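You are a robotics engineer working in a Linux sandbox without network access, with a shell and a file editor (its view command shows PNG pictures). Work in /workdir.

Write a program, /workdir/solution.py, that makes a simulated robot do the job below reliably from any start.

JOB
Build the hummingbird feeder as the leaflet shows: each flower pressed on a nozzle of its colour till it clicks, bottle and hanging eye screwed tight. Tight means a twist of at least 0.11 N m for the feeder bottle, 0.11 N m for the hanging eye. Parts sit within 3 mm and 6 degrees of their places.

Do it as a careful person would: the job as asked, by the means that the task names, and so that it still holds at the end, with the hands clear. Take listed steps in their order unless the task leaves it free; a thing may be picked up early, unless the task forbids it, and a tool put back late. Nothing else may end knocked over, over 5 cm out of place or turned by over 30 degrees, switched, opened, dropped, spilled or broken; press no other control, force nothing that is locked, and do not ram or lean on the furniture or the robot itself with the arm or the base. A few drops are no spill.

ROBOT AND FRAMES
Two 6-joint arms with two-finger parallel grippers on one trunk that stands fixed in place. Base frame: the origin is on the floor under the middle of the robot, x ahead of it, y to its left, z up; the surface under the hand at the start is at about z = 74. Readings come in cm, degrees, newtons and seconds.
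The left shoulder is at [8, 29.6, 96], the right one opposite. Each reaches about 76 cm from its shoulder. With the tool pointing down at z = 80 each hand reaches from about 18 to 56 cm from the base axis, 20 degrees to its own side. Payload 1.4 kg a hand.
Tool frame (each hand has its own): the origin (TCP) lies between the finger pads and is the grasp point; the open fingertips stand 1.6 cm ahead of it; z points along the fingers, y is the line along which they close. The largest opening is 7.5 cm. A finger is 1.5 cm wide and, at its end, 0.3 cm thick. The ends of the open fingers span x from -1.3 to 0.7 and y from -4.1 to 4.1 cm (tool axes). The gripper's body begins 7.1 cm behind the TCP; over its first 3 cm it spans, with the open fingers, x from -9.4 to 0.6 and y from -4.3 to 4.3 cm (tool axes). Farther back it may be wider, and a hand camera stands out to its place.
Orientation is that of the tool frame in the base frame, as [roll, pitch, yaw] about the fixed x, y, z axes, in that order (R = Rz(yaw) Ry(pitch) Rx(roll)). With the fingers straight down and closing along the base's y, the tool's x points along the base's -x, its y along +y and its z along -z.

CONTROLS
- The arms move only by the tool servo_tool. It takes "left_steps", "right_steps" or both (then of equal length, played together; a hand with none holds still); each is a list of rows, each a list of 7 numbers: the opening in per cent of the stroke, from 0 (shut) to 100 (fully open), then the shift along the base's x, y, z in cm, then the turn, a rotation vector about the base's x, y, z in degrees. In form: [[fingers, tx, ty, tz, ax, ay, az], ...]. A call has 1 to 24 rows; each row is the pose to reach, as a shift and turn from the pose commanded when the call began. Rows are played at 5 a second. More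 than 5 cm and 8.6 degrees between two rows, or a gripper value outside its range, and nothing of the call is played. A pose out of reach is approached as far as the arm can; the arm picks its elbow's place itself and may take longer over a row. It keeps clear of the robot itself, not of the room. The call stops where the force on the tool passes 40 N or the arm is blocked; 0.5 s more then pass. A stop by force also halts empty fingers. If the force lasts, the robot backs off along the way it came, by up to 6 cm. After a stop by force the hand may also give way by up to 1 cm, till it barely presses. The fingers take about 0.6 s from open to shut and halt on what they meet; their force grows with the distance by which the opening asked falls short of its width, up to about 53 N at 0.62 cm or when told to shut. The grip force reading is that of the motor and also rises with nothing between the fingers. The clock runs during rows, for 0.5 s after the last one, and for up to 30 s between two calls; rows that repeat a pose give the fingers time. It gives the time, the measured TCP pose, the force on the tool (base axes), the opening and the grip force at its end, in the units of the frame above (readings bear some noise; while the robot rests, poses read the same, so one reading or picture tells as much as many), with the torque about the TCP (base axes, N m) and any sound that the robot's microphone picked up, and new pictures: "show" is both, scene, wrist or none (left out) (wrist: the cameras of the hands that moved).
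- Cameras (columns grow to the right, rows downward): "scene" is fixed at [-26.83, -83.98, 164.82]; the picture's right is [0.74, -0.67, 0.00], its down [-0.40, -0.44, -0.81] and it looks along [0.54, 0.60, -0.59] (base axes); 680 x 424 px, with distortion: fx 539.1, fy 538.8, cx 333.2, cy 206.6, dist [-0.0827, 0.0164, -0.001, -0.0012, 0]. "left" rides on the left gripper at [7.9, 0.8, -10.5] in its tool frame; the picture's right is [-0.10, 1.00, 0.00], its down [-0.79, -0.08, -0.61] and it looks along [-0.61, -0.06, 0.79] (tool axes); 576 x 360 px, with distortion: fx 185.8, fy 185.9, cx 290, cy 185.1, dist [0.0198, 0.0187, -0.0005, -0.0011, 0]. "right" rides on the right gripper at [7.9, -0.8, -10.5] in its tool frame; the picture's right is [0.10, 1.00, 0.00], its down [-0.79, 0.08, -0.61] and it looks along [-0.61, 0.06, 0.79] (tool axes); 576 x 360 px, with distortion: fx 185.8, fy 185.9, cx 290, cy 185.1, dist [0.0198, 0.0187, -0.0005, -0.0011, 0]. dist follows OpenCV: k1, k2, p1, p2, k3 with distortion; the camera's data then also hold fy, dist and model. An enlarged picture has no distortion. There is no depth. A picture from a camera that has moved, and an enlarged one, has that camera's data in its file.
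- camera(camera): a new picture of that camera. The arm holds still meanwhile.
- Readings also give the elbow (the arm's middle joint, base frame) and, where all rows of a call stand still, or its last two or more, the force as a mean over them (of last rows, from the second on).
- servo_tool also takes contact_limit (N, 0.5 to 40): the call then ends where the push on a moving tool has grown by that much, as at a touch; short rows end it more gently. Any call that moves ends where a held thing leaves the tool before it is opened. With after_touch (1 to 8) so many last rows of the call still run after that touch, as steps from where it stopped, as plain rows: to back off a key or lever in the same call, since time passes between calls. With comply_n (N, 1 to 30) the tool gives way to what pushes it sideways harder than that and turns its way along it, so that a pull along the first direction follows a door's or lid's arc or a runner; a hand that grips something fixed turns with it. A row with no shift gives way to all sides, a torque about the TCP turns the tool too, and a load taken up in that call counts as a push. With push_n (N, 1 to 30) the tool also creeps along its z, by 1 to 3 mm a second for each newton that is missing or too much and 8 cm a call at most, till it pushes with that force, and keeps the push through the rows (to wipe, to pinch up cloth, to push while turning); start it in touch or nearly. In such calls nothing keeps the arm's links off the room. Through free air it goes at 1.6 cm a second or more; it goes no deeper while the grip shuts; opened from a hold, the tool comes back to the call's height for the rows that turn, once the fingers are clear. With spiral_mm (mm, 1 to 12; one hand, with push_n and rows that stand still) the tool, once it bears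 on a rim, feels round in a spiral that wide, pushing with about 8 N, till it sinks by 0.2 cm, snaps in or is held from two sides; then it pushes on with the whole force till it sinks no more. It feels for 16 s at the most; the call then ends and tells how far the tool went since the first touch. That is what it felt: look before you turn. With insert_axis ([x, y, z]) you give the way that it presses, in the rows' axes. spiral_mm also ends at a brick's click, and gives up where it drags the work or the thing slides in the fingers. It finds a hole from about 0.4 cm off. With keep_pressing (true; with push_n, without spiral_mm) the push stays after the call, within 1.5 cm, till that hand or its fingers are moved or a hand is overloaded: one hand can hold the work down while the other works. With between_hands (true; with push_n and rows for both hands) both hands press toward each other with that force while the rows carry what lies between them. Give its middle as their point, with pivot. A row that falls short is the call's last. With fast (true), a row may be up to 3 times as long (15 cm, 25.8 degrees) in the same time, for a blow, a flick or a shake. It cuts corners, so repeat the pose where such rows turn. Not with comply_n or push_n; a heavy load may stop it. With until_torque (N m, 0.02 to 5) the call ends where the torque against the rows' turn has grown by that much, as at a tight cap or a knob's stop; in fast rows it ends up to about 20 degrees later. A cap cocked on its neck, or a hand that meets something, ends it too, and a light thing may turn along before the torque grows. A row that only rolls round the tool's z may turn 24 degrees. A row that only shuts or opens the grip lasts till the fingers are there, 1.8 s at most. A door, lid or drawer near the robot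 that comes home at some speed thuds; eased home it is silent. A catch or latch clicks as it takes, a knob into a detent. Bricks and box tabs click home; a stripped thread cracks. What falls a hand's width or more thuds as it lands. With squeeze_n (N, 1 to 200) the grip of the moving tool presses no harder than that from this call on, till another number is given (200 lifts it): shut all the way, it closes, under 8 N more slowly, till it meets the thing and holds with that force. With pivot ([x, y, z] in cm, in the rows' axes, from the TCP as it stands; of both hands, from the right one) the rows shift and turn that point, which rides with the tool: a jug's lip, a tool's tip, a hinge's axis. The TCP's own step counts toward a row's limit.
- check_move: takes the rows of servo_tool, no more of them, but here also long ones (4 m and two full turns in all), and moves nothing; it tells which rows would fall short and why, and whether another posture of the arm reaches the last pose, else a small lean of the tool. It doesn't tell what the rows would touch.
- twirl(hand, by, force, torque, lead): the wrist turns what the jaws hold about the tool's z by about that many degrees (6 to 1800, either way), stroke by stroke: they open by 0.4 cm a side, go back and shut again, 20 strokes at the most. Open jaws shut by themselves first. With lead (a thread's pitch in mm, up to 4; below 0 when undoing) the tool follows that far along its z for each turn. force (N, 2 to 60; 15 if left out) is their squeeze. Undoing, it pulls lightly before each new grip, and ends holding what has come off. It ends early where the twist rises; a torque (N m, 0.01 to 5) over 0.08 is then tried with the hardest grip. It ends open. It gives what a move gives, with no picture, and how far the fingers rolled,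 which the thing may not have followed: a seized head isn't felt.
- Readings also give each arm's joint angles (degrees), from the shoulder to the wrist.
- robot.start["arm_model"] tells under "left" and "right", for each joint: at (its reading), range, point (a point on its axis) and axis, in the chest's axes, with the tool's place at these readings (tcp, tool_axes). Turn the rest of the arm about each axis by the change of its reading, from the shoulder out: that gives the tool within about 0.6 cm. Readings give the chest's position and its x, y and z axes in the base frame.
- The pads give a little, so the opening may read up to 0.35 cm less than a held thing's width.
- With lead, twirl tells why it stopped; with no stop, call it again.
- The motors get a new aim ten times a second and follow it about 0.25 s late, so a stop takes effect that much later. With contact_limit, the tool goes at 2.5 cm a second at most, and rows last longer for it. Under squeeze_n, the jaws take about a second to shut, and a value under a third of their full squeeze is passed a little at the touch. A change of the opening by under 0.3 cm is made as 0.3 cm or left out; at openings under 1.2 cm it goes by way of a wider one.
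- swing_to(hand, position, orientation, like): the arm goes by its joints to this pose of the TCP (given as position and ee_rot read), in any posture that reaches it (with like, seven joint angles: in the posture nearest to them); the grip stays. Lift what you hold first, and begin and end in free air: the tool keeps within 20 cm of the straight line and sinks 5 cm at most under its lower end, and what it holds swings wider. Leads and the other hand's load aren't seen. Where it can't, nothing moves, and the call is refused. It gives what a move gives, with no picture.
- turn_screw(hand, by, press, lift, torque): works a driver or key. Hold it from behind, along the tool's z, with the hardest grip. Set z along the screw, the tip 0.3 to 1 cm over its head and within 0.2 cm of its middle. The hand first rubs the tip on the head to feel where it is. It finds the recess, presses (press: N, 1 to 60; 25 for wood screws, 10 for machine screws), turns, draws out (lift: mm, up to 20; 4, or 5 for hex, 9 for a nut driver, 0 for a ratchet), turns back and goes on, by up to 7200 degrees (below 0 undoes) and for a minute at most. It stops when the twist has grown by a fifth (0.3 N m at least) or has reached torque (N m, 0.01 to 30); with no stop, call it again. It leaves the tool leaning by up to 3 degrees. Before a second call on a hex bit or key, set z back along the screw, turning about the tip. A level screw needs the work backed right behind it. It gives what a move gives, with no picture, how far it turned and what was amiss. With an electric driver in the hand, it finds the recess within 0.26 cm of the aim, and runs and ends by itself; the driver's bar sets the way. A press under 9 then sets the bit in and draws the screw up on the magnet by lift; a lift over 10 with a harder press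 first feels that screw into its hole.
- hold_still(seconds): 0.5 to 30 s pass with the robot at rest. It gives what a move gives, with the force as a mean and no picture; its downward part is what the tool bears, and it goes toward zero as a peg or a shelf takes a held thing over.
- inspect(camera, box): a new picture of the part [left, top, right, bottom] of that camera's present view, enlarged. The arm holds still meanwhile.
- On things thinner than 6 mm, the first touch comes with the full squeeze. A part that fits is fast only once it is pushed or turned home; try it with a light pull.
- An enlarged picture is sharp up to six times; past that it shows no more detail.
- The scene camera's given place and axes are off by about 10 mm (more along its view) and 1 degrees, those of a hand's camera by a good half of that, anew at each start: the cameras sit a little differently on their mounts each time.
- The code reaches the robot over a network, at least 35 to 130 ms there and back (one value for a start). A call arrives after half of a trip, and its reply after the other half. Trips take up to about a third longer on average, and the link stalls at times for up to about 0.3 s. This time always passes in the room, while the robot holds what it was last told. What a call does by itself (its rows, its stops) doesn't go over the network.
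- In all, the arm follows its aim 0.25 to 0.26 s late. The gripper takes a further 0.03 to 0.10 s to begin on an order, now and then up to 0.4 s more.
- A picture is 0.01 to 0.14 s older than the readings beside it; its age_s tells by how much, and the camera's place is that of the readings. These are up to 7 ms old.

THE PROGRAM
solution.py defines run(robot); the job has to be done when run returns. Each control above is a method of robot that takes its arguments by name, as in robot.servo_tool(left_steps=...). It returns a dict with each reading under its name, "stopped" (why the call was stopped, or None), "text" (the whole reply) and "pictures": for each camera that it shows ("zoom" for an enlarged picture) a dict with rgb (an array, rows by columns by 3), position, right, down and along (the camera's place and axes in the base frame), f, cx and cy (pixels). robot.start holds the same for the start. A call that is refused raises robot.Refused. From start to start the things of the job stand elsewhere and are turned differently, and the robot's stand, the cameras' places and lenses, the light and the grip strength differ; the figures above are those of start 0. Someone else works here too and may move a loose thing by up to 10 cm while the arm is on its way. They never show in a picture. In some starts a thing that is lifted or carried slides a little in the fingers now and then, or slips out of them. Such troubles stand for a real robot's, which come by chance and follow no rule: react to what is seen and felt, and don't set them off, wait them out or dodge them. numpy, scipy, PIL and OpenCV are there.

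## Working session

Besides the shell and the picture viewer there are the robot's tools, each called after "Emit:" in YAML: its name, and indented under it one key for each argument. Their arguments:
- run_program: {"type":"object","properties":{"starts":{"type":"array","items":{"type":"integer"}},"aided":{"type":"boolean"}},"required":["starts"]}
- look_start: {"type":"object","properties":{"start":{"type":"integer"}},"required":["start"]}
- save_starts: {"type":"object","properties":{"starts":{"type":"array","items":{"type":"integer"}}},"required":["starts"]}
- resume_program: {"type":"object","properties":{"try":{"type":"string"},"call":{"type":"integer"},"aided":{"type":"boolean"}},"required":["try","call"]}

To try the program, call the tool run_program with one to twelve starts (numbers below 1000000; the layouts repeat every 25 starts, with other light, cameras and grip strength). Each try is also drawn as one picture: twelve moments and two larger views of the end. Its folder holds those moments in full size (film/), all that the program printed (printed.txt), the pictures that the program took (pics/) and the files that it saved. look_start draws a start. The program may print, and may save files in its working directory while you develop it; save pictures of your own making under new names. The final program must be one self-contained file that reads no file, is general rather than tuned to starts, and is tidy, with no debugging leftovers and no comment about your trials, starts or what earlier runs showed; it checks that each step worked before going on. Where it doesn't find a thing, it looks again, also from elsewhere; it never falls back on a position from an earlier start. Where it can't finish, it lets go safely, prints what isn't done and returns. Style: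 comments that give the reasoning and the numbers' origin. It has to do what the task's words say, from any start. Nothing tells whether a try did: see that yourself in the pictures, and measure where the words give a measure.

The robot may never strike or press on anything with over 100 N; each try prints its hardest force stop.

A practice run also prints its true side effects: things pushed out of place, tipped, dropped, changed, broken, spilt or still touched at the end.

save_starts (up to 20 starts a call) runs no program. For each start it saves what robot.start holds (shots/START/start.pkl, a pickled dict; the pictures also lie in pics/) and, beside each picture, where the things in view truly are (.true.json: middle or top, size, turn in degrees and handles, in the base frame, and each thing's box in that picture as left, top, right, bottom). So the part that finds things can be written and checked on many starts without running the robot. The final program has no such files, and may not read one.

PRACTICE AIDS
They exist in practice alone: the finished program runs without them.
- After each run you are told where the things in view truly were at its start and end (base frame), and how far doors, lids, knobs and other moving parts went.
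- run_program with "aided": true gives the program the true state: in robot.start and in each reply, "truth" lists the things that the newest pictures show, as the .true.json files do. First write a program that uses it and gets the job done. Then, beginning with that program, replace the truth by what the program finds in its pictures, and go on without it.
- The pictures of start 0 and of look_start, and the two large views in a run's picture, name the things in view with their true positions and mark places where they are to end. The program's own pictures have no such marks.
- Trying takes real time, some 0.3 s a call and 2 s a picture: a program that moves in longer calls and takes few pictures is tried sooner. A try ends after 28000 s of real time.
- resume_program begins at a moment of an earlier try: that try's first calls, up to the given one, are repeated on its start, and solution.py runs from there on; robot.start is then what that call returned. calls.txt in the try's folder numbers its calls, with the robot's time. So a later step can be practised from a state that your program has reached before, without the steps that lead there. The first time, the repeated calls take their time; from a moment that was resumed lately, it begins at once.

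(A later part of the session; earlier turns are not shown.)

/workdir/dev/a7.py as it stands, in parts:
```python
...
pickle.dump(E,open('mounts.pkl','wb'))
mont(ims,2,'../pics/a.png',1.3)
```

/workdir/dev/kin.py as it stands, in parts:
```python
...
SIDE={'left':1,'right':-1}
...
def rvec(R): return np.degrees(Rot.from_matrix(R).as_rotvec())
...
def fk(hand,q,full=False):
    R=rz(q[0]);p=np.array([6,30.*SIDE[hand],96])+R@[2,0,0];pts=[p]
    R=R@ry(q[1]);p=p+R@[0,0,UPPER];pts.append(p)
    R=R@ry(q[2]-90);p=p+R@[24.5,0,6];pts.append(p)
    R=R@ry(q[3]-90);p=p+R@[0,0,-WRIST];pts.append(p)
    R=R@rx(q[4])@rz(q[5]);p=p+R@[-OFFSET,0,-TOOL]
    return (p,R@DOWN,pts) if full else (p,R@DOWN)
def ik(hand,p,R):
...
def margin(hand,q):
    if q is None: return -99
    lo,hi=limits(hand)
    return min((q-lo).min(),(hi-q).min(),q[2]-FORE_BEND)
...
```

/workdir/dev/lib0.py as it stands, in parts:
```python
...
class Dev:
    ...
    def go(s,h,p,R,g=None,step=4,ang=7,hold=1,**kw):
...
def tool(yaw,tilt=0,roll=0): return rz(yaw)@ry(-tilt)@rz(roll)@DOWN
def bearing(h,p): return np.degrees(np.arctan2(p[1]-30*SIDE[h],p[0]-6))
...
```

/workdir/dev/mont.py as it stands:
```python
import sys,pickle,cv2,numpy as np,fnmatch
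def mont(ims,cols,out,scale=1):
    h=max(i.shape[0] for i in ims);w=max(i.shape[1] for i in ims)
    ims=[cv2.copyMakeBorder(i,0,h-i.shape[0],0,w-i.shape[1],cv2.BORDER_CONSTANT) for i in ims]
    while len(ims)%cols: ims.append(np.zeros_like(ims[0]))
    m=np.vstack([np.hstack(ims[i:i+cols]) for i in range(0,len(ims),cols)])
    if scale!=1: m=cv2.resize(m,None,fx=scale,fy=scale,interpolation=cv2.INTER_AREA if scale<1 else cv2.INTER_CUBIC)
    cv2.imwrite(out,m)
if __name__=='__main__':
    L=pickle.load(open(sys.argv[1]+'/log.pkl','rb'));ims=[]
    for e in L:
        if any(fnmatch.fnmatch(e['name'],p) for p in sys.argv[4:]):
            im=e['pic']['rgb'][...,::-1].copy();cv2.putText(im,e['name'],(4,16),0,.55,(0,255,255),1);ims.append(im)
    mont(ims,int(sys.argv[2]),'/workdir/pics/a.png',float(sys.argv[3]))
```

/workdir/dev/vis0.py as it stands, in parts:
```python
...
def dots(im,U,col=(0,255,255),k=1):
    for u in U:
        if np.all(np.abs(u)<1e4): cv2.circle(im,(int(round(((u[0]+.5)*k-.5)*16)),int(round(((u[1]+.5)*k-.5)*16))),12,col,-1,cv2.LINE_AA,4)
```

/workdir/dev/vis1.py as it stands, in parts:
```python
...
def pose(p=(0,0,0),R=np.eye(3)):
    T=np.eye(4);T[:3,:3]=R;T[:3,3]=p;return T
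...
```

Emit:
run_program:
  starts: [1,2]

```text
start 1: the program ran to its end; ended at 131 s after 150 calls; force stops 0; side effects: none; picture: runs/006_start1/film.png
truly, at the start (base frame, cm): feeder basin middle [62.2, -7.7, 76.7], turned -106.0 degrees; feeder cover middle [63.9, 15.2, 74.9], turned 158.0 degrees; rain hood middle [61.2, -27.7, 75.7], turned -99.0 degrees; ant cup middle [45.8, -34.8, 75.0], turned -55.0 degrees; yellow feeder flower middle [35.8, 11.2, 75.0], turned -41.0 degrees; white feeder flower middle [50.1, 17.3, 75.0], turned -37.0 degrees; yellow feeder flower middle [52.2, 8.3, 75.0], turned 4.0 degrees; white feeder flower middle [55.3, 32.7, 75.0], turned -81.0 degrees; yellow feeder flower middle [62.5, 35.7, 75.0], turned 91.0 degrees; white feeder flower middle [53.9, 42.4, 75.0], turned 50.0 degrees; feeder bottle middle [37.6, -3.7, 76.8], turned -157.0 degrees; hanging eye middle [45.3, -15.1, 74.9], turned 149.0 degrees
truly, at the end (base frame, cm): feeder basin middle [62.2, -7.7, 76.7], turned -106.0 degrees; feeder cover middle [63.9, 15.2, 74.9], turned 158.0 degrees; rain hood middle [61.2, -27.7, 75.7], turned -99.0 degrees; ant cup middle [45.8, -34.8, 75.0], turned -55.0 degrees; yellow feeder flower middle [35.8, 11.2, 75.0], turned -41.0 degrees; white feeder flower middle [50.1, 17.3, 75.0], turned -37.0 degrees; yellow feeder flower middle [52.2, 8.3, 75.0], turned 4.0 degrees; white feeder flower middle [55.3, 32.7, 75.0], turned -81.0 degrees; yellow feeder flower middle [62.5, 35.7, 75.0], turned 91.0 degrees; white feeder flower middle [53.9, 42.4, 75.0], turned 50.0 degrees; feeder bottle middle [37.6, -3.7, 76.8], turned -157.0 degrees; hanging eye middle [45.3, -15.1, 74.9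], turned 149.0 degrees
py', 'printed.txt', 'pics']
clock: 4.3
left_position: [30.87, 4.88, 88.64]
left_ee_rot: [-179.6, -0.1, 145.9]
left_force: [-3.2, 3.6, -1.0]
left_torque: [-0.02, 0.05, 0.04]
left_finger_gap: 7.49
left_finger_force: 0.0
left_joint angles: [43.9, 30.1, 0.0, 87.8, 62.1, 89.6, 9.8]
left_elbow: [16.99, 19.41, 118.79]
left hand out of reach, approached as far as the arm can: row 6 (row 6: the arm would meet the other arm; short by 1.1 cm and 3.0 degrees)
right_position: [30.71, -12.81, 96.85]
right_ee_rot: [179.4, 0.1, -179.7]
right_force: [-0.5, 0.1, 0.9]
right_torque: [0.01, 0.0, -0.02]
right_finger_gap: 7.49
right_finger_force: 0.0
right_joint angles: [30.3, 14.2, 0.0, 91.2, 74.2, 89.5, 30.1]
right_elbow: [13.3, -25.71, 121.61]
left joints allow a turn about the tool's z of: [0.0, -110.0]
chest position: [-0.0, -0.0, 96.02]
chest axes: [[1.0, 0.0, 0.0], [0.0, 1.0, 0.0], [0.0, 0.0, 1.0]]
['chest axes', 'chest position', 'clock', 'left hand out of reach, approached as far as the arm can', "left joints allow a turn about the tool's z of", 'left_ee_rot', 'left_elbow', 'left_finger_force', 'left_finger_gap', 'left_force', 'left_joint angles', 'left_position', 'left_torque', 'pictures', 'right_ee_rot', 'right_elbow', 'right_finger_force', 'right_finger_gap', 'right_force', 'right_joint angles', 'right_position', 'right_torque', 'stopped', 'text']
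clock: 67.8
left_position: [35.25, 29.94, 102.47]
left_ee_rot: [-179.0, -0.8, -148.7]
left_force: [-0.8, -0.4, -1.1]
left_torque: [0.07, 0.0, 0.02]
left_finger_gap: 7.49
left_finger_force: 0.1
left_joint angles: [-4.5, 14.1, 0.0, 78.6, 87.5, 88.7, 26.9]
left_elbow: [14.41, 30.68, 121.61]
right_position: [27.94, -3.11, 97.07]
right_ee_rot: [179.8, 0.5, -130.7]
right_force: [-3.7, -5.4, -2.3]
right_torque: [0.06, -0.02, -0.07]
right_finger_gap: 7.49
right_finger_force: 0.0
right_joint angles: [50.5, 26.4, 0.0, 74.0, 79.1, 89.8, 1.2]
right_elbow: [14.7, -19.41, 119.7]
right joints allow a turn about the tool's z of: [120.0, -120.0]
chest position: [-0.0, -0.0, 96.02]
chest axes: [[1.0, 0.0, 0.0], [0.0, 1.0, 0.0], [0.0, 0.0, 1.0]]
['chest axes', 'chest position', 'clock', 'left_ee_rot', 'left_elbow', 'left_finger_force', 'left_finger_gap', 'left_force', 'left_joint angles', 'left_position', 'left_torque', 'pictures', "right joints allow a turn about the tool's z of", 'right_ee_rot', 'right_elbow', 'right_finger_force', 'right_finger_gap', 'right_force', 'right_joint angles', 'right_position', 'right_torque', 'stopped', 'text']

start 2: the program ran to its end; ended at 131 s after 150 calls; force stops 0; side effects: none; picture: runs/006_start2/film.png
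truly, at the start (base frame, cm): feeder basin middle [43.0, -6.8, 76.7], turned 4.0 degrees; feeder cover middle [41.7, 10.9, 74.9], turned 177.0 degrees; rain hood middle [74.2, -31.1, 75.7], turned 179.0 degrees; ant cup middle [38.2, -21.2, 75.0], turned -99.0 degrees; yellow feeder flower middle [50.8, 22.6, 75.0], turned 18.0 degrees; white feeder flower middle [68.2, 5.8, 75.0], turned -26.0 degrees; yellow feeder flower middle [54.4, 28.5, 75.0], turned -79.0 degrees; white feeder flower middle [73.0, 27.0, 75.0], turned 163.0 degrees; yellow feeder flower middle [75.5, 4.5, 75.0], turned -94.0 degrees; white feeder flower middle [42.0, 30.0, 75.0], turned -72.0 degrees; feeder bottle middle [55.7, -24.4, 76.8], turned -29.0 degrees; hanging eye middle [58.9, -5.2, 74.9], turned 68.0 degrees; table football ball middle [55.7, -38.2, 76.3], turned 45.0 degrees; small wooden dish middle [55.7, -38.7, 75.4], turned -124.0 degrees
truly, at the end (base frame, cm): feeder basin middle [43.0, -6.8, 76.7], turned 4.0 degrees; feeder cover middle [41.7, 10.9, 74.9], turned 177.0 degrees; rain hood middle [74.2, -31.1, 75.7], turned 179.0 degrees; ant cup middle [38.2, -21.2, 75.0], turned -99.0 degrees; yellow feeder flower middle [50.8, 22.6, 75.0], turned 18.0 degrees; white feeder flower middle [68.2, 5.8, 75.0], turned -26.0 degrees; yellow feeder flower middle [54.4, 28.5, 75.0], turned -79.0 degrees; white feeder flower middle [73.0, 27.0, 75.0], turned 163.0 degrees; yellow feeder flower middle [75.5, 4.5, 75.0], turned -94.0 degrees; white feeder flower middle [42.0, 30.0, 75.0], turned -72.0 degrees; feeder bottle middle [55.7, -24.4, 76.8], turned -29.0 degrees; hanging eye middle [58.9, -5.2, 74.9], turned 68.0 degrees
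/workdir/runs/006_start2 True ['.link', 'solution.py', 'printed.txt', 'pics']
clock: 3.1
left_position: [29.83, 0.35, 84.28]
left_ee_rot: [179.9, -0.3, 130.7]
left_force: [-3.0, 4.6, 0.3]
left_torque: [0.02, -0.01, 0.03]
left_finger_gap: 7.51
left_finger_force: 0.1
left_joint angles: [51.0, 39.2, 0.0, 83.4, 57.6, 90.1, 1.7]
left_elbow: [17.78, 15.49, 116.49]
right_position: [27.62, -43.76, 96.63]
right_ee_rot: [-179.7, -0.6, 180.0]
right_force: [0.6, -0.2, -0.5]
right_torque: [0.02, -0.02, 0.01]
right_finger_gap: 7.51
right_finger_force: 0.1
right_joint angles: [-27.5, 5.3, 0.0, 102.3, 72.8, 90.6, -27.5]
right_elbow: [9.92, -32.01, 122.29]
left joints allow a turn about the tool's z of: [120.0, -120.0]
chest position: [-0.01, 0.0, 95.99]
chest axes: [[1.0, 0.0, 0.0], [0.0, 1.0, 0.0], [0.0, 0.0, 1.0]]
['chest axes', 'chest position', 'clock', "left joints allow a turn about the tool's z of", 'left_ee_rot', 'left_elbow', 'left_finger_force', 'left_finger_gap', 'left_force', 'left_joint angles', 'left_position', 'left_torque', 'pictures', 'right_ee_rot', 'right_elbow', 'right_finger_force', 'right_finger_gap', 'right_force', 'right_joint angles', 'right_position', 'right_torque', 'stopped', 'text']
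clock: 68.9
left_position: [14.9, 55.08, 99.51]
left_ee_rot: [179.9, -0.6, -110.0]
left_force: [0.3, -0.1, -0.9]
left_torque: [0.06, 0.06, 0.02]
left_finger_gap: 7.51
left_finger_force: 0.0
left_joint angles: [-70.3, 8.9, 0.0, 91.7, 80.0, 90.1, -0.3]
left_elbow: [8.0, 35.71, 122.11]
right_position: [27.98, -3.04, 97.07]
right_ee_rot: [179.6, 0.4, -130.7]
right_force: [-4.4, -5.9, -2.0]
right_torque: [0.08, -0.01, -0.09]
right_finger_gap: 7.51
right_finger_force: 0.0
right_joint angles: [50.5, 26.6, 0.0, 73.6, 79.3, 89.6, 1.1]
right_elbow: [14.79, -19.31, 119.61]
right joints allow a turn about the tool's z of: [120.0, -120.0]
chest position: [-0.01, 0.0, 95.99]
chest axes: [[1.0, 0.0, 0.0], [0.0, 1.0, 0.0], [0.0, 0.0, 1.0]]
['chest axes', 'chest position', 'clock', 'left_ee_rot', 'left_elbow', 'left_finger_force', 'left_finger_gap', 'left_force', 'left_joint angles', 'left_position', 'left_torque', 'pictures', "right joints allow a turn about the tool's z of", 'right_ee_rot', 'right_elbow', 'right_finger_force', 'right_finger_gap', 'right_force', 'right_joint angles', 'right_position', 'right_torque', 'stopped', 'text']
```

```bash
cd /workdir/dev; cat > b1.py <<'E'
import pickle
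from kin import *
np.set_printoptions(precision=2,suppress=True,linewidth=200)
def jac(h,q):
    p,R=fk(h,q);J=[]
    for k in np.eye(6):
        p2,R2=fk(h,q+k*.01);J.append(np.r_[(p2-p)/100,np.radians(rvec(R2@R.T))]/np.radians(.01))
    return np.array(J).T
for s,hh in ((2,'left'),(2,'right'),(1,'right')):
    rec=[r for r in pickle.load(open(f'../runs/006_start{s}/rec.pkl','rb')) if r[0]==hh]
    D=np.array([r[2]-r[3] for r in rec]);Tq=np.array([jac(hh,r[3]).T@r[5] for r in rec]);M=np.array([r[3] for r in rec]);C=np.array([r[2] for r in rec])
    print(s,hh)
    for j in range(6):
        k=np.polyfit(D[:,j],Tq[:,j],1);print(j,k,'res deg',np.std(Tq[:,j]-np.polyval(k,D[:,j]))/abs(k[0]))
    if (s,hh)==(2,'left'):
        for i in range(1,len(rec)): print(rec[i][1],'dc',C[i]-C[i-1],'dm',M[i]-M[i-1],'lag',D[i]) if i<36 or i>62 else 0
E
python3 b1.py; cat ../runs/006_start2/calls.txt | head -8
```

```text
2 left
0 [-0.51 -0.04] res deg 0.47838624048407263
1 [0.33 0.11] res deg 1.7415622074602797
2 [-2.16 -0.43] res deg 0.4461652385951295
3 [ 1.39 -0.08] res deg 0.6878758515321449
4 [-0.23 -0.01] res deg 0.42898123865587817
5 [-0.08  0.  ] res deg 0.57999505266625
(1, 1.0) dc [ 1.  1. -1.  1.  1.  1.] dm [ 1.15  1.14 -1.24  0.95  0.95  0.65] lag [ 0.21  0.52 -0.44  0.34  0.37  0.59]
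(1, 1.0) dc [ 1.  1. -1.  1.  1.  1.] dm [ 1.01  0.75 -0.71  0.86  1.02  0.99] lag [ 0.2   0.78 -0.74  0.49  0.35  0.6 ]
(1, 0.1) dc [ 0.1  0.1 -0.1  0.1  0.1  0.1] dm [ 0.08 -0.08  0.08 -0.06  0.19  0.42] lag [ 0.22  0.96 -0.91  0.65  0.26  0.28]
(1, 0.1) dc [ 0.1  0.1 -0.1  0.1  0.1  0.1] dm [ 0.11  0.29 -0.34  0.35 -0.02 -0.01] lag [ 0.21  0.76 -0.67  0.4   0.38  0.39]
(1, 0.1) dc [ 0.1  0.1 -0.1  0.1  0.1  0.1] dm [ 0.12  0.15 -0.12  0.18  0.19 -0.02] lag [ 0.19  0.71 -0.65  0.32  0.3   0.51]
(1, 0.1) dc [ 0.1  0.1 -0.1  0.1  0.1  0.1] dm [ 0.    0.02 -0.04  0.03  0.09  0.1 ] lag [ 0.29  0.79 -0.71  0.4   0.3   0.51]
(1, 0.1) dc [ 0.1  0.1 -0.1  0.1  0.1  0.1] dm [ 0.08  0.   -0.11  0.05  0.19  0.33] lag [ 0.31  0.88 -0.7   0.45  0.21  0.28]
(1, 0.1) dc [ 0.1  0.1 -0.1  0.1  0.1  0.1] dm [ 0.12 -0.02  0.09 -0.07  0.   -0.02] lag [ 0.29  1.01 -0.89  0.62  0.31  0.41]
(1, 0.1) dc [ 0.1  0.1 -0.1  0.1  0.1  0.1] dm [ 0.22  0.31 -0.3   0.39 -0.03 -0.02] lag [ 0.17  0.8  -0.68  0.33  0.44  0.53]
(1, 0.1) dc [ 0.1  0.1 -0.1  0.1  0.1  0.1] dm [ 0.1   0.23 -0.22  0.12  0.29  0.1 ] lag [ 0.17  0.67 -0.57  0.31  0.25  0.53]
(-1, 0.25) dc [-0.25 -0.25  0.25 -0.25 -0.25 -0.25] dm [-0.22  0.06 -0.09 -0.08 -0.09  0.02] lag [ 0.14  0.36 -0.22  0.14  0.1   0.26]
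(-1, 0.25) dc [-0.25 -0.25  0.25 -0.25 -0.25 -0.25] dm [-0.05  0.02 -0.08  0.17 -0.01  0.05] lag [-0.06  0.09  0.11 -0.28 -0.14 -0.04]
(-1, 0.25) dc [-0.25 -0.25  0.25 -0.25 -0.25 -0.25] dm [-0.06 -0.04  0.13 -0.43 -0.26 -0.24] lag [-0.24 -0.12  0.23 -0.1  -0.13 -0.06]
(-1, 0.25) dc [-0.25 -0.25  0.25 -0.25 -0.25 -0.25] dm [-0.16 -0.02  0.51 -0.42 -0.29 -0.24] lag [-0.33 -0.35 -0.03  0.07 -0.09 -0.07]
(-1, 0.25) dc [-0.25 -0.25  0.25 -0.25 -0.25 -0.25] dm [-0.42  0.01  0.07  0.04  0.09  0.01] lag [-0.17 -0.6   0.15 -0.22 -0.43 -0.33]
(-1, 0.25) dc [-0.25 -0.25  0.25 -0.25 -0.25 -0.25] dm [-0.05 -0.14  0.15 -0.28 -0.66 -0.46] lag [-0.37 -0.71  0.26 -0.19 -0.02 -0.13]
(-1, 0.25) dc [-0.25 -0.25  0.25 -0.25 -0.25 -0.25] dm [-0.35 -0.29  0.39 -0.3   0.01 -0.04] lag [-0.26 -0.67  0.11 -0.14 -0.28 -0.33]
(-1, 0.25) dc [-0.25 -0.25  0.25 -0.25 -0.25 -0.25] dm [-0.16 -0.05  0.08 -0.07 -0.38 -0.34] lag [-0.35 -0.87  0.28 -0.33 -0.15 -0.24]
(-1, 0.25) dc [-0.25 -0.25  0.25 -0.25 -0.25 -0.25] dm [-0.44 -0.1   0.03 -0.14  0.02 -0.15] lag [-0.16 -1.02  0.5  -0.44 -0.42 -0.34]
(-1, 0.25) dc [-0.25 -0.25  0.25 -0.25 -0.25 -0.25] dm [-0.17 -0.64  0.68 -0.68 -0.46 -0.33] lag [-0.24 -0.63  0.06 -0.01 -0.21 -0.25]
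(-1, 0.25) dc [-0.25 -0.25  0.25 -0.25 -0.25 -0.25] dm [-0.37 -0.18  0.17 -0.09  0.01 -0.13] lag [-0.12 -0.7   0.15 -0.17 -0.47 -0.38]
(-1, 0.25) dc [-0.25 -0.25  0.25 -0.25 -0.25 -0.25] dm [-0.08  0.08 -0.1  -0.   -0.39 -0.33] lag [-0.3  -1.03  0.5  -0.41 -0.33 -0.3 ]
(-1, 0.25) dc [-0.25 -0.25  0.25 -0.25 -0.25 -0.25] dm [-0.17 -0.18  0.15 -0.19 -0.39 -0.23] lag [-0.37 -1.1   0.6  -0.48 -0.2  -0.32]
(-1, 0.25) dc [-0.25 -0.25  0.25 -0.25 -0.25 -0.25] dm [-0.37 -0.45  0.48 -0.44 -0.27 -0.53] lag [-0.26 -0.9   0.37 -0.28 -0.17 -0.04]
(-1, 0.05) dc [-0.05 -0.05  0.05 -0.05 -0.05 -0.05] dm [ 0.01 -0.15  0.23 -0.19  0.   -0.01] lag [-0.32 -0.8   0.19 -0.15 -0.22 -0.08]
(-1, 0.05) dc [-0.05 -0.05  0.05 -0.05 -0.05 -0.05] dm [-0.15  0.13 -0.23  0.2  -0.    0.05] lag [-0.22 -0.98  0.47 -0.4  -0.27 -0.18]
(-1, 0.05) dc [-0.05 -0.05  0.05 -0.05 -0.05 -0.05] dm [-0.06 -0.2   0.26 -0.36  0.01 -0.04] lag [-0.2  -0.83  0.25 -0.08 -0.33 -0.2 ]
(-1, 0.05) dc [-0.05 -0.05  0.05 -0.05 -0.05 -0.05] dm [-0.   -0.03  0.05 -0.02 -0.    0.  ] lag [-0.25 -0.85  0.25 -0.11 -0.38 -0.25]
(-1, 0.05) dc [-0.05 -0.05  0.05 -0.05 -0.05 -0.05] dm [0. 0. 0. 0. 0. 0.] lag [-0.3  -0.9   0.3  -0.16 -0.43 -0.3 ]
(-1, 0.05) dc [-0.05 -0.05  0.05 -0.05 -0.05 -0.05] dm [-0.08 -0.05  0.01 -0.08 -0.39 -0.42] lag [-0.27 -0.91  0.34 -0.14 -0.09  0.07]
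(1, 0.25) dc [ 0.25  0.25 -0.25  0.25  0.25  0.25] dm [ 0.16  0.08 -0.04  0.17  0.1   0.04] lag [-0.18 -0.73  0.13 -0.06  0.07  0.28]
(1, 0.25) dc [ 0.25  0.25 -0.25  0.25  0.25  0.25] dm [ 0.06  0.03 -0.02 -0.1   0.1   0.14] lag [ 0.01 -0.51 -0.09  0.3   0.22  0.39]
(1, 0.25) dc [ 0.25  0.25 -0.25  0.25  0.25  0.25] dm [ 0.07 -0.07  0.16  0.11  0.19  0.03] lag [ 0.18 -0.19 -0.51  0.44  0.27  0.62]
(1, 0.25) dc [ 0.25  0.25 -0.25  0.25  0.25  0.25] dm [ 0.22  0.04 -0.09  0.16  0.19  0.38] lag [ 0.21  0.02 -0.67  0.52  0.33  0.49]
(1, 0.25) dc [ 0.25  0.25 -0.25  0.25  0.25  0.25] dm [ 0.22  0.04 -0.06  0.03  0.1   0.18] lag [ 0.25  0.24 -0.86  0.74  0.49  0.55]
('r', 0) dc [ 2.81 -1.57  1.45 -1.43  0.53 -2.95] dm [ 2.76 -0.1   1.19 -0.48  0.27 -2.59] lag [ 0.2  -0.88  0.49 -0.49  0.34 -0.4 ]
('r', 0) dc [ 1.35 -0.24 -1.45  2.52  1.15  0.07] dm [ 1.43 -0.41 -0.38  2.02  0.91 -0.32] lag [ 0.12 -0.71 -0.58  0.01  0.59 -0.01]
('r', 0) dc [-1.12 -0.07 -0.25  1.09  1.2  -1.  ] dm [-0.63 -0.22 -0.18  0.67  1.11 -0.67] lag [-0.37 -0.55 -0.64  0.42  0.67 -0.35]
('r', 0) dc [-0.82 -0.8  -2.02 -0.89 -0.14  1.04] dm [-1.05 -0.46 -2.18 -0.13  0.4   0.58] lag [-0.14 -0.89 -0.49 -0.34  0.13  0.11]
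('r', 0) dc [ 1.98 -1.21  0.83 -0.67  3.11 -0.07] dm [ 1.43 -1.6   0.15 -0.94  2.9  -0.08] lag [ 0.41 -0.5   0.19 -0.06  0.34  0.12]
('r', 0) dc [ 0.75 -1.4  -1.22  0.3  -0.58  0.53] dm [ 0.98 -0.89 -0.59  0.36  0.01  0.33] lag [ 0.19 -1.02 -0.44 -0.12 -0.25  0.32]
('r', 0) dc [-2.34  0.99 -1.35  2.58 -0.43  1.65] dm [-1.91  0.07 -0.98  2.01 -0.21  1.66] lag [-0.24 -0.09 -0.81  0.45 -0.47  0.3 ]
('h', 0) dc [0. 0. 0. 0. 0. 0.] dm [-0.03  0.06 -0.13  0.08  0.    0.04] lag [-0.21 -0.15 -0.68  0.38 -0.47  0.26]
2 right
0 [-0.57 -0.04] res deg 0.36837481594526944
1 [0.24 0.28] res deg 2.4580340517177444
2 [-2.14  0.11] res deg 0.4678722642720064
3 [1.28 0.06] res deg 0.788155947504535
4 [-0.21 -0.03] res deg 0.48330743428644324
5 [-0.05  0.01] res deg 0.8288701399163028
1 right
0 [-0.58  0.05] res deg 0.30359457983034244
1 [0.58 0.31] res deg 0.8821905377448053
2 [-2.07 -0.08] res deg 0.4959004425034588
3 [1.28 0.11] res deg 0.773674052602302
4 [-0.24 -0.  ] res deg 0.410982370181169
5 [-0.07 -0.  ] res deg 0.7388850925164228
1 0.9 s servo_tool
2 3.1 s servo_tool
3 3.9 s servo_tool
4 4.6 s servo_tool
5 5.4 s servo_tool
6 6.2 s servo_tool
7 6.9 s servo_tool
8 7.7 s servo_tool
```

```bash
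cd /workdir/dev; cat > b2.py <<'E'
import pickle
from kin import *
np.set_printoptions(precision=2,suppress=True,linewidth=200)
import matplotlib; matplotlib.use('Agg'); import matplotlib.pyplot as plt
fig,ax=plt.subplots(3,6,figsize=(18,9))
for i,(s,hh) in enumerate(((2,'left'),(2,'right'),(1,'right'))):
    rec=[r for r in pickle.load(open(f'../runs/006_start{s}/rec.pkl','rb')) if r[0]==hh][1:45]
    M=np.array([r[4] for r in rec]);C=np.array([r[2] for r in rec]);K=np.array([r[3] for r in rec])
    print((K-M).std(0),(K-M).mean(0))
    for j in range(6): ax[i,j].plot(C[:,j],M[:,j],'.-');ax[i,j].plot(C[:,j],K[:,j],'r.',ms=3);ax[i,j].plot(C[:,j],C[:,j],'k',lw=.5)
plt.tight_layout();plt.savefig('../pics/a.png',dpi=80)
E
python3 b2.py
```

```text
Traceback (most recent call last):
  File "/workdir/dev/b2.py", line 4, in <module>
    import matplotlib; matplotlib.use('Agg'); import matplotlib.pyplot as plt
    ^^^^^^^^^^^^^^^^^
ModuleNotFoundError: No module named 'matplotlib'
```

```bash
cd /workdir/dev; cat > plot.py <<'E'
import cv2,numpy as np
from mont import mont
def plot(series,title='',W=300,H=260):
    im=np.full((H,W,3),255,np.uint8);X=np.concatenate([np.asarray(s[0],float) for s in series]);Y=np.concatenate([np.asarray(s[1],float) for s in series])
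    x0,x1,y0,y1=X.min(),X.max()+1e-9,Y.min(),Y.max()+1e-9
    cols=[(200,0,0),(0,0,220),(0,150,0),(0,0,0),(200,0,200),(0,160,200)]
    for k,s in enumerate(series):
        P=np.c_[15+(np.asarray(s[0])-x0)/(x1-x0)*(W-30),H-20-(np.asarray(s[1])-y0)/(y1-y0)*(H-40)].round().astype(np.int32)
        if len(s)<3 or '-' in s[2]: cv2.polylines(im,[P],False,cols[k%6],1,cv2.LINE_AA)
        if len(s)<3 or '.' in s[2]:
            for p in P: cv2.circle(im,tuple(map(int,p)),2,cols[k%6],-1)
    cv2.putText(im,f'{title} y {y0:.2f}..{y1:.2f}',(4,12),0,.4,(0,0,0));cv2.putText(im,f'x {x0:.2f}..{x1:.2f}',(4,H-4),0,.4,(0,0,0));return im
E
cat > b2.py <<'E'
import pickle
from kin import *
from plot import *
np.set_printoptions(precision=2,suppress=True,linewidth=200)
ims=[]
for i,(s,hh) in enumerate(((2,'left'),(1,'right'))):
    rec=[r for r in pickle.load(open(f'../runs/006_start{s}/rec.pkl','rb')) if r[0]==hh][1:45]
    M=np.array([r[4] for r in rec]);C=np.array([r[2] for r in rec]);K=np.array([r[3] for r in rec])
    print((K-M).std(0),(K-M).mean(0))
    for j in range(6): ims.append(plot([(C[:,j],M[:,j]),(C[:,j],K[:,j],'.'),(C[:,j],C[:,j],'-')],str(j),240,240))
mont(ims,6,'../pics/a.png')
E
python3 b2.py
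```

```text
[0.03 0.05 0.07 0.06 0.05 0.04] [-0.   -0.    0.01  0.   -0.    0.  ]
[0.04 0.05 0.06 0.05 0.03 0.04] [-0.01  0.01 -0.01  0.01 -0.   -0.  ]
```

View /workdir/pics/a.png

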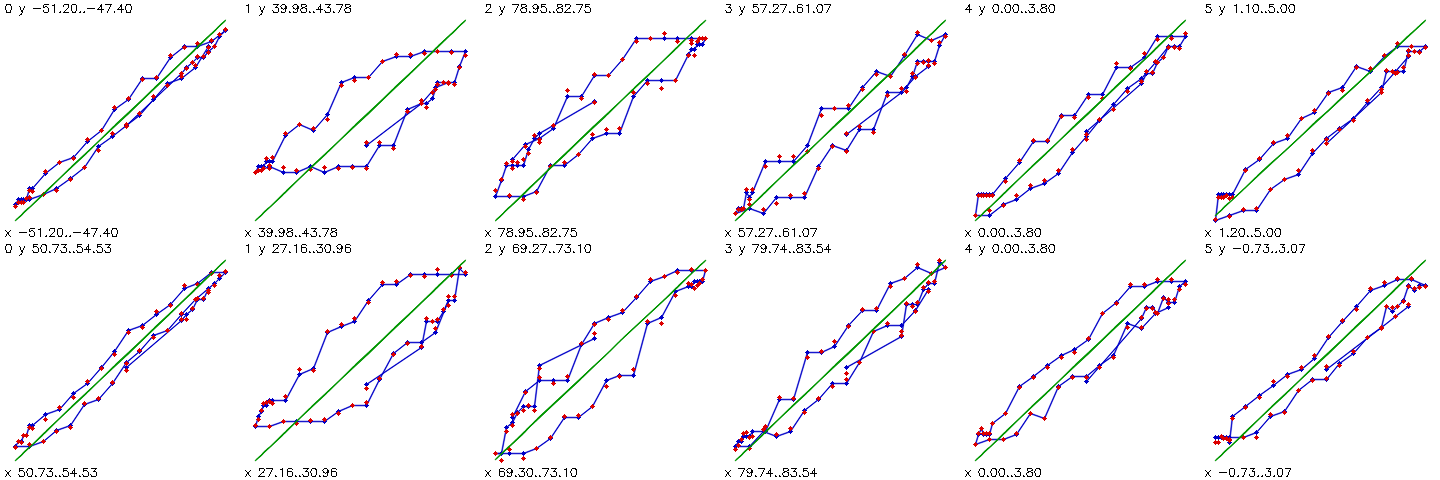

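```bash
cd /workdir/dev; cat > e5.py <<'E'
def run(robot):
    d=Dev(robot); rng=np.random.default_rng(2)
    park=lambda h: d.go(h,[15,55*SIDE[h],100],tool(70*SIDE[h]))
    park('left');park('right')
    for h in ('left','right'):
        d.go(h,[35,10*SIDE[h],92],tool(-30*SIDE[h]))
        c=ik(h,*d.cmd[h]); L=[]
        for s in (1,-1,1,-1):
            d.rows(h,[fk(h,c+s*np.array([2,2,-2,2,2,2]))]*2); L.append(ik(h,*d.cmd[h])-ik(h,*d.pose(h)))
        L=np.array(L); W=np.abs(L[0]-L[1]+L[2]-L[3])/4; mid=L.mean(0); print(h,'W',W,'mid',mid)
        for k in range(8):
            p=np.array([rng.uniform(28,45),SIDE[h]*rng.uniform(-3,25),rng.uniform(86,92)]); R=tool(bearing(h,p),rng.choice([0,0,30]),rng.uniform(-60,60))
            q=ik(h,p,R); q2=ik(h,p-[0,0,1.5],R)
            if min(margin(h,q),margin(h,q2))<4: continue
            s=np.where(np.abs(q2-q)>.05,np.sign(q2-q),1)
            d.go(h,*fk(h,q+mid-s*(W+.8)),hold=0)
            out=[]
            for it in range(4):
                rows=[fk(h,q+mid-s*(W+.8))]*(2 if it else 0)+[fk(h,q+mid+s*(W-.4)),fk(h,q+mid+s*W),fk(h,q+mid+s*W)]
                d.rows(h,rows); e=q-ik(h,*d.pose(h)); mid=mid+e*(1 if it==0 else .7); out.append(d.pose(h)[0]-p)
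            d.rows(h,[fk(h,q+(q2-q)*a+mid-e*.7+s*W) for a in (.25,.5,.75,1,1)]); out.append(d.pose(h)[0]-p+[0,0,1.5])
            print(*out)
        d.go(h,[30,15*SIDE[h],97],tool(0)); park(h)
E
./mk e5.py
```

```text
(no output)
```

Emit:
run_program:
  starts: [3,8]

```text
start 3: the program crashed; ended at 13 s after 5 calls; force stops 0; side effects: none; picture: runs/007_start3/film.png
truly, at the start (base frame, cm): feeder basin middle [61.8, -6.8, 76.7], turned 103.0 degrees; feeder cover middle [25.2, 13.7, 74.9], turned 97.0 degrees; rain hood middle [58.2, -29.1, 75.7], turned 145.0 degrees; ant cup middle [45.5, -15.5, 75.0], turned -95.0 degrees; yellow feeder flower middle [55.3, 17.5, 75.0], turned 125.0 degrees; white feeder flower middle [49.1, 18.7, 75.0], turned 147.0 degrees; yellow feeder flower middle [35.0, 27.0, 75.0], turned 122.0 degrees; white feeder flower middle [48.7, 29.5, 75.0], turned 0.0 degrees; yellow feeder flower middle [62.1, 24.2, 75.0], turned -54.0 degrees; white feeder flower middle [63.5, 31.5, 75.0], turned -48.0 degrees; feeder bottle middle [39.1, 1.2, 76.8], turned 7.0 degrees; hanging eye middle [43.4, -23.1, 74.9], turned 13.0 degrees
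truly, at the end (base frame, cm): feeder basin middle [61.8, -6.8, 76.7], turned 103.0 degrees; feeder cover middle [25.2, 13.7, 74.9], turned 97.0 degrees; rain hood middle [58.2, -29.1, 75.7], turned 145.0 degrees; ant cup middle [45.5, -15.5, 75.0], turned -95.0 degrees; yellow feeder flower middle [55.3, 17.5, 75.0], turned 125.0 degrees; white feeder flower middle [49.1, 18.7, 75.0], turned 147.0 degrees; yellow feeder flower middle [35.0, 27.0, 75.0], turned 122.0 degrees; white feeder flower middle [48.7, 29.5, 75.0], turned 0.0 degrees; yellow feeder flower middle [62.1, 24.2, 75.0], turned -54.0 degrees; white feeder flower middle [63.5, 31.5, 75.0], turned -48.0 degrees; feeder bottle middle [39.1, 1.2, 76.8], turned 7.0 degrees; hanging eye middle [43.4, -23.1, 74.9], turned 13.0 degrees; table football ball middle [52.7, -51.7, 76.3], turned 50.0 degrees; small wooden dish middle [52.8, -52.1, 75.4], turned -119.0 degrees
Traceback (most recent call last):
  File "solution.py", line 103, in run
    d.rows(h,[fk(h,c+s*np.array([2,2,-2,2,2,2]))]*2); L.append(ik(h,*d.cmd[h])-ik(h,*d.pose(h)))
    ~~~~~~^^^^^^^^^^^^^^^^^^^^^^^^^^^^^^^^^^^^^^^^^^
  File "solution.py", line 57, in rows
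    r=s.r.servo_tool(**{h+'_steps':rows},**kw); s.last.update(r)
Refused: row 1 steps farther than a row can; nothing moved

start 8: the program crashed; ended at 12 s after 5 calls; force stops 0; side effects: none; picture: runs/007_start8/film.png
truly, at the start (base frame, cm): feeder basin middle [60.8, -3.9, 76.7], turned -176.0 degrees; feeder cover middle [54.4, 16.6, 74.9], turned 69.0 degrees; rain hood middle [58.7, -23.7, 75.7], turned -90.0 degrees; ant cup middle [29.8, -33.6, 75.0], turned 44.0 degrees; yellow feeder flower middle [68.9, 8.9, 75.0], turned -8.0 degrees; white feeder flower middle [32.4, 31.2, 75.0], turned 135.0 degrees; yellow feeder flower middle [23.5, 31.1, 75.0], turned 162.0 degrees; white feeder flower middle [48.1, 47.3, 75.0], turned -146.0 degrees; yellow feeder flower middle [41.8, 5.3, 75.0], turned 110.0 degrees; white feeder flower middle [52.1, 38.1, 75.0], turned 31.0 degrees; feeder bottle middle [41.9, -7.1, 76.8], turned -52.0 degrees; hanging eye middle [39.6, -45.7, 74.9], turned -89.0 degrees; table football ball middle [50.7, -43.7, 76.3], turned 100.0 degrees; small wooden dish middle [51.1, -44.0, 75.4], turned -68.0 degrees
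truly, at the end (base frame, cm): feeder basin middle [60.8, -3.9, 76.7], turned -176.0 degrees; feeder cover middle [54.4, 16.6, 74.9], turned 69.0 degrees; rain hood middle [58.7, -23.7, 75.7], turned -90.0 degrees; ant cup middle [29.8, -33.6, 75.0], turned 44.0 degrees; yellow feeder flower middle [68.9, 8.9, 75.0], turned -8.0 degrees; white feeder flower middle [32.4, 31.2, 75.0], turned 135.0 degrees; yellow feeder flower middle [23.5, 31.1, 75.0], turned 162.0 degrees; white feeder flower middle [48.1, 47.3, 75.0], turned -146.0 degrees; yellow feeder flower middle [41.8, 5.3, 75.0], turned 110.0 degrees; white feeder flower middle [52.1, 38.1, 75.0], turned 31.0 degrees; feeder bottle middle [41.9, -7.1, 76.8], turned -52.0 degrees; hanging eye middle [39.6, -45.7, 74.9], turned -89.0 degrees; table football ball middle [50.7, -43.7, 76.3], turned 100.0 degrees; small wooden dish middle [51.1, -44.0, 75.4], turned -68.0 degrees
Traceback (most recent call last):
  File "solution.py", line 103, in run
    d.rows(h,[fk(h,c+s*np.array([2,2,-2,2,2,2]))]*2); L.append(ik(h,*d.cmd[h])-ik(h,*d.pose(h)))
    ~~~~~~^^^^^^^^^^^^^^^^^^^^^^^^^^^^^^^^^^^^^^^^^^
  File "solution.py", line 57, in rows
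    r=s.r.servo_tool(**{h+'_steps':rows},**kw); s.last.update(r)
Refused: row 1 steps farther than a row can; nothing moved
```

```bash
cd /workdir/dev; sed -i 's/d.rows(h,\[fk(h,c+s\*np.array(\[2,2,-2,2,2,2\]))\]\*2)/d.go(h,*fk(h,c+s*np.array([2,2,-2,2,2,2])),step=1.5)/' e5.py; sed -i 's/^                d.rows(h,rows);/                d.go(h,*rows[0],hold=0) if it else 0; d.rows(h,rows[-3:] if not it else rows[-3:]);/' e5.py; sed -i 's/rows=\[fk(h,q+mid-s\*(W+.8))\]\*(2 if it else 0)+\[fk(h,q+mid+s\*(W-.4))/rows=[fk(h,q+mid-s*(W+.8))]*(2 if it else 0)+[fk(h,q+mid+s*(W-.4))/' e5.py; ./mk e5.py
```

```text
(no output)
```

Emit:
run_program:
  starts: [8]
  aided: true

```text
start 8: the program ran to its end; ended at 208 s after 160 calls; force stops 0; side effects: none; picture: runs/008_start8/film.png
truly, at the start (base frame, cm): feeder basin middle [60.8, -3.9, 76.7], turned -176.0 degrees; feeder cover middle [54.4, 16.6, 74.9], turned 69.0 degrees; rain hood middle [58.7, -23.7, 75.7], turned -90.0 degrees; ant cup middle [29.8, -33.6, 75.0], turned 44.0 degrees; yellow feeder flower middle [68.9, 8.9, 75.0], turned -8.0 degrees; white feeder flower middle [32.4, 31.2, 75.0], turned 135.0 degrees; yellow feeder flower middle [23.5, 31.1, 75.0], turned 162.0 degrees; white feeder flower middle [48.1, 47.3, 75.0], turned -146.0 degrees; yellow feeder flower middle [41.8, 5.3, 75.0], turned 110.0 degrees; white feeder flower middle [52.1, 38.1, 75.0], turned 31.0 degrees; feeder bottle middle [41.9, -7.1, 76.8], turned -52.0 degrees; hanging eye middle [39.6, -45.7, 74.9], turned -89.0 degrees; table football ball middle [50.7, -43.7, 76.3], turned 100.0 degrees; small wooden dish middle [51.1, -44.0, 75.4], turned -68.0 degrees
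truly, at the end (base frame, cm): feeder basin middle [60.8, -3.9, 76.7], turned -176.0 degrees; feeder cover middle [54.4, 16.6, 74.9], turned 69.0 degrees; rain hood middle [58.7, -23.7, 75.7], turned -90.0 degrees; ant cup middle [29.8, -33.6, 75.0], turned 44.0 degrees; yellow feeder flower middle [68.9, 8.9, 75.0], turned -8.0 degrees; white feeder flower middle [32.4, 31.2, 75.0], turned 135.0 degrees; yellow feeder flower middle [23.5, 31.1, 75.0], turned 162.0 degrees; white feeder flower middle [48.1, 47.3, 75.0], turned -146.0 degrees; yellow feeder flower middle [41.8, 5.3, 75.0], turned 110.0 degrees; white feeder flower middle [52.1, 38.1, 75.0], turned 31.0 degrees; feeder bottle middle [41.9, -7.1, 76.8], turned -52.0 degrees; hanging eye middle [39.6, -45.7, 74.9], turned -89.0 degrees; table football ball middle [50.7, -43.7, 76.3], turned 100.0 degrees; small wooden dish middle [51.1, -44.0, 75.4], turned -68.0 degrees
left W [0.35 0.86 0.69 0.5  0.22 0.4 ] mid [ 0.01 -0.14 -0.17  0.06 -0.02  0.09]
[-0.07 -0.09  0.06] [ 0.02  0.11 -0.02] [ 0.1   0.05 -0.04] [ 0.12 -0.09  0.13] [ 0.03  0.01 -0.13]
[-0.14  0.05 -0.16] [ 0.19 -0.02 -0.08] [-0.08  0.06  0.24] [-0.13 -0.15  0.16] [-0.02 -0.06 -0.05]
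[ 0.04  0.05 -0.14] [-0.1   0.02  0.08] [ 0.05 -0.06  0.03] [0.16 0.05 0.04] [-0.03  0.14 -0.13]
[ 0.01  0.11 -0.12] [-0.18 -0.03 -0.14] [ 0.07 -0.19  0.12] [ 0.01  0.01 -0.01] [ 0.02 -0.01  0.09]
[ 0.14 -0.04  0.09] [-0.06 -0.12  0.25] [-0.04  0.07 -0.22] [ 0.07 -0.05  0.2 ] [-0.08  0.05 -0.05]
[-0.01  0.17 -0.32] [-0.12 -0.13 -0.03] [-0.07  0.03 -0.24] [-0.03  0.02  0.13] [0.02 0.   0.37]
[0.13 0.01 0.52] [ 0.05 -0.04 -0.27] [0.19 0.05 0.06] [-0.07 -0.03 -0.03] [-0.14  0.03 -0.14]
[-0.03 -0.12  0.08] [-0.16 -0.02 -0.02] [ 0.06 -0.01 -0.14] [ 0.11 -0.11 -0.06] [ 0.01  0.06 -0.14]
right W [0.17 0.65 0.39 0.14 0.54 0.6 ] mid [ 0.15 -0.25  0.28 -0.31 -0.03 -0.18]
[0.02 0.05 0.18] [-0.02  0.07 -0.14] [-0.11  0.05  0.09] [ 0.01 -0.01 -0.18] [-0.06 -0.02 -0.15]
[ 0.11 -0.06  0.03] [-0.1  -0.07  0.01] [-0.06  0.   -0.04] [ 0.06 -0.02  0.13] [-0.03  0.04  0.04]
[ 0.02  0.09 -0.01] [ 0.04 -0.05 -0.07] [-0.08 -0.1  -0.07] [0.15 0.12 0.16] [-0.11  0.08  0.  ]
[-0.1  -0.08 -0.08] [0.07 0.17 0.08] [-0.03 -0.09 -0.02] [ 0.07 -0.1   0.11] [ 0.02 -0.01 -0.06]
[-0.11 -0.08 -0.14] [-0.03  0.13  0.08] [ 0.13 -0.04  0.13] [ 0.02  0.07 -0.1 ] [-0.09  0.09 -0.08]
[-0.03  0.06 -0.03] [-0.01  0.04 -0.07] [0.1  0.01 0.05] [-0.16 -0.12 -0.22] [-0.17 -0.11  0.01]
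[ 0.07 -0.13  0.4 ] [ 0.05  0.08 -0.09] [-0.09 -0.07 -0.35] [-0.05  0.04  0.14] [-0.01  0.08  0.26]
[-0.03  0.12  0.28] [ 0.05 -0.1  -0.17] [ 0.05 -0.05 -0.06] [ 0.09 -0.04 -0.11] [ 0.04  0.04 -0.07]
```

```bash
cd /workdir/dev; cat > b3.py <<'E'
from a3 import *
L=pickle.load(open('../runs/005_start3/log.pkl','rb'))
for e in L:
    if e['name'] in ('gl100','gzl100','scene','s_basin'):
        p=e['pic'];print(e['name'],{k:v for k,v in p.items() if k!='rgb'},p['rgb'].shape)
ims=[]
for s in (0,2,5,7):
    d=pickle.load(open(f'../shots/{s}/start.pkl','rb'));c=Cam(d['pictures']['scene']);im=cv2.resize(c.rgb[...,::-1],None,fx=1,fy=1)
    for z,col in ((90,(0,255,255)),):
        for x in (15,-10):
            dots(im,c.px(np.c_[np.full(40,x),np.linspace(-42,42,40),np.full(40,z)]),col)
        for y in (-42,42): dots(im,c.px(np.c_[np.linspace(-10,15,20),np.full(20,y),np.full(20,z)]),col)
    ims.append(im)
mont(ims,2,'../pics/a.png')
E
python3 b3.py
```

```text
scene {'position': array([ 36.38, -74.01, 144.89]), 'right': array([ 0.99, -0.16,  0.  ]), 'down': array([-0.1 , -0.63, -0.77]), 'along': array([ 0.12,  0.76, -0.64]), 'f': 467.4, 'cx': 333.2, 'cy': 206.6, 'fy': 467.2, 'dist': array([-0.08,  0.02, -0.  , -0.  ,  0.  ]), 'model': 'radial', 'age_s': 0.08} (424, 680, 3)
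s_basin {'position': array([ 36.38, -74.01, 144.89]), 'right': array([ 0.99, -0.16,  0.  ]), 'down': array([-0.1 , -0.63, -0.77]), 'along': array([ 0.12,  0.76, -0.64]), 'f': 2401.6, 'cx': -14.7, 'cy': 35.4, 'age_s': 0.107} (423, 680, 3)
gl100 {'position': array([ 11.5 ,  47.5 , 110.17]), 'right': array([-0.9 ,  0.43,  0.01]), 'down': array([0.34, 0.71, 0.62]), 'along': array([ 0.26,  0.56, -0.79]), 'f': 185.8, 'cx': 290.0, 'cy': 185.1, 'fy': 185.9, 'dist': array([ 0.02,  0.02, -0.  , -0.  ,  0.  ]), 'model': 'radial', 'age_s': 0.027} (360, 576, 3)
gzl100 {'position': array([ 11.5 ,  47.5 , 110.17]), 'right': array([-0.9 ,  0.43,  0.01]), 'down': array([0.34, 0.71, 0.62]), 'along': array([ 0.26,  0.56, -0.79]), 'f': 667.7, 'cx': 287.6, 'cy': 197.2, 'age_s': 0.053} (358, 576, 3)
```

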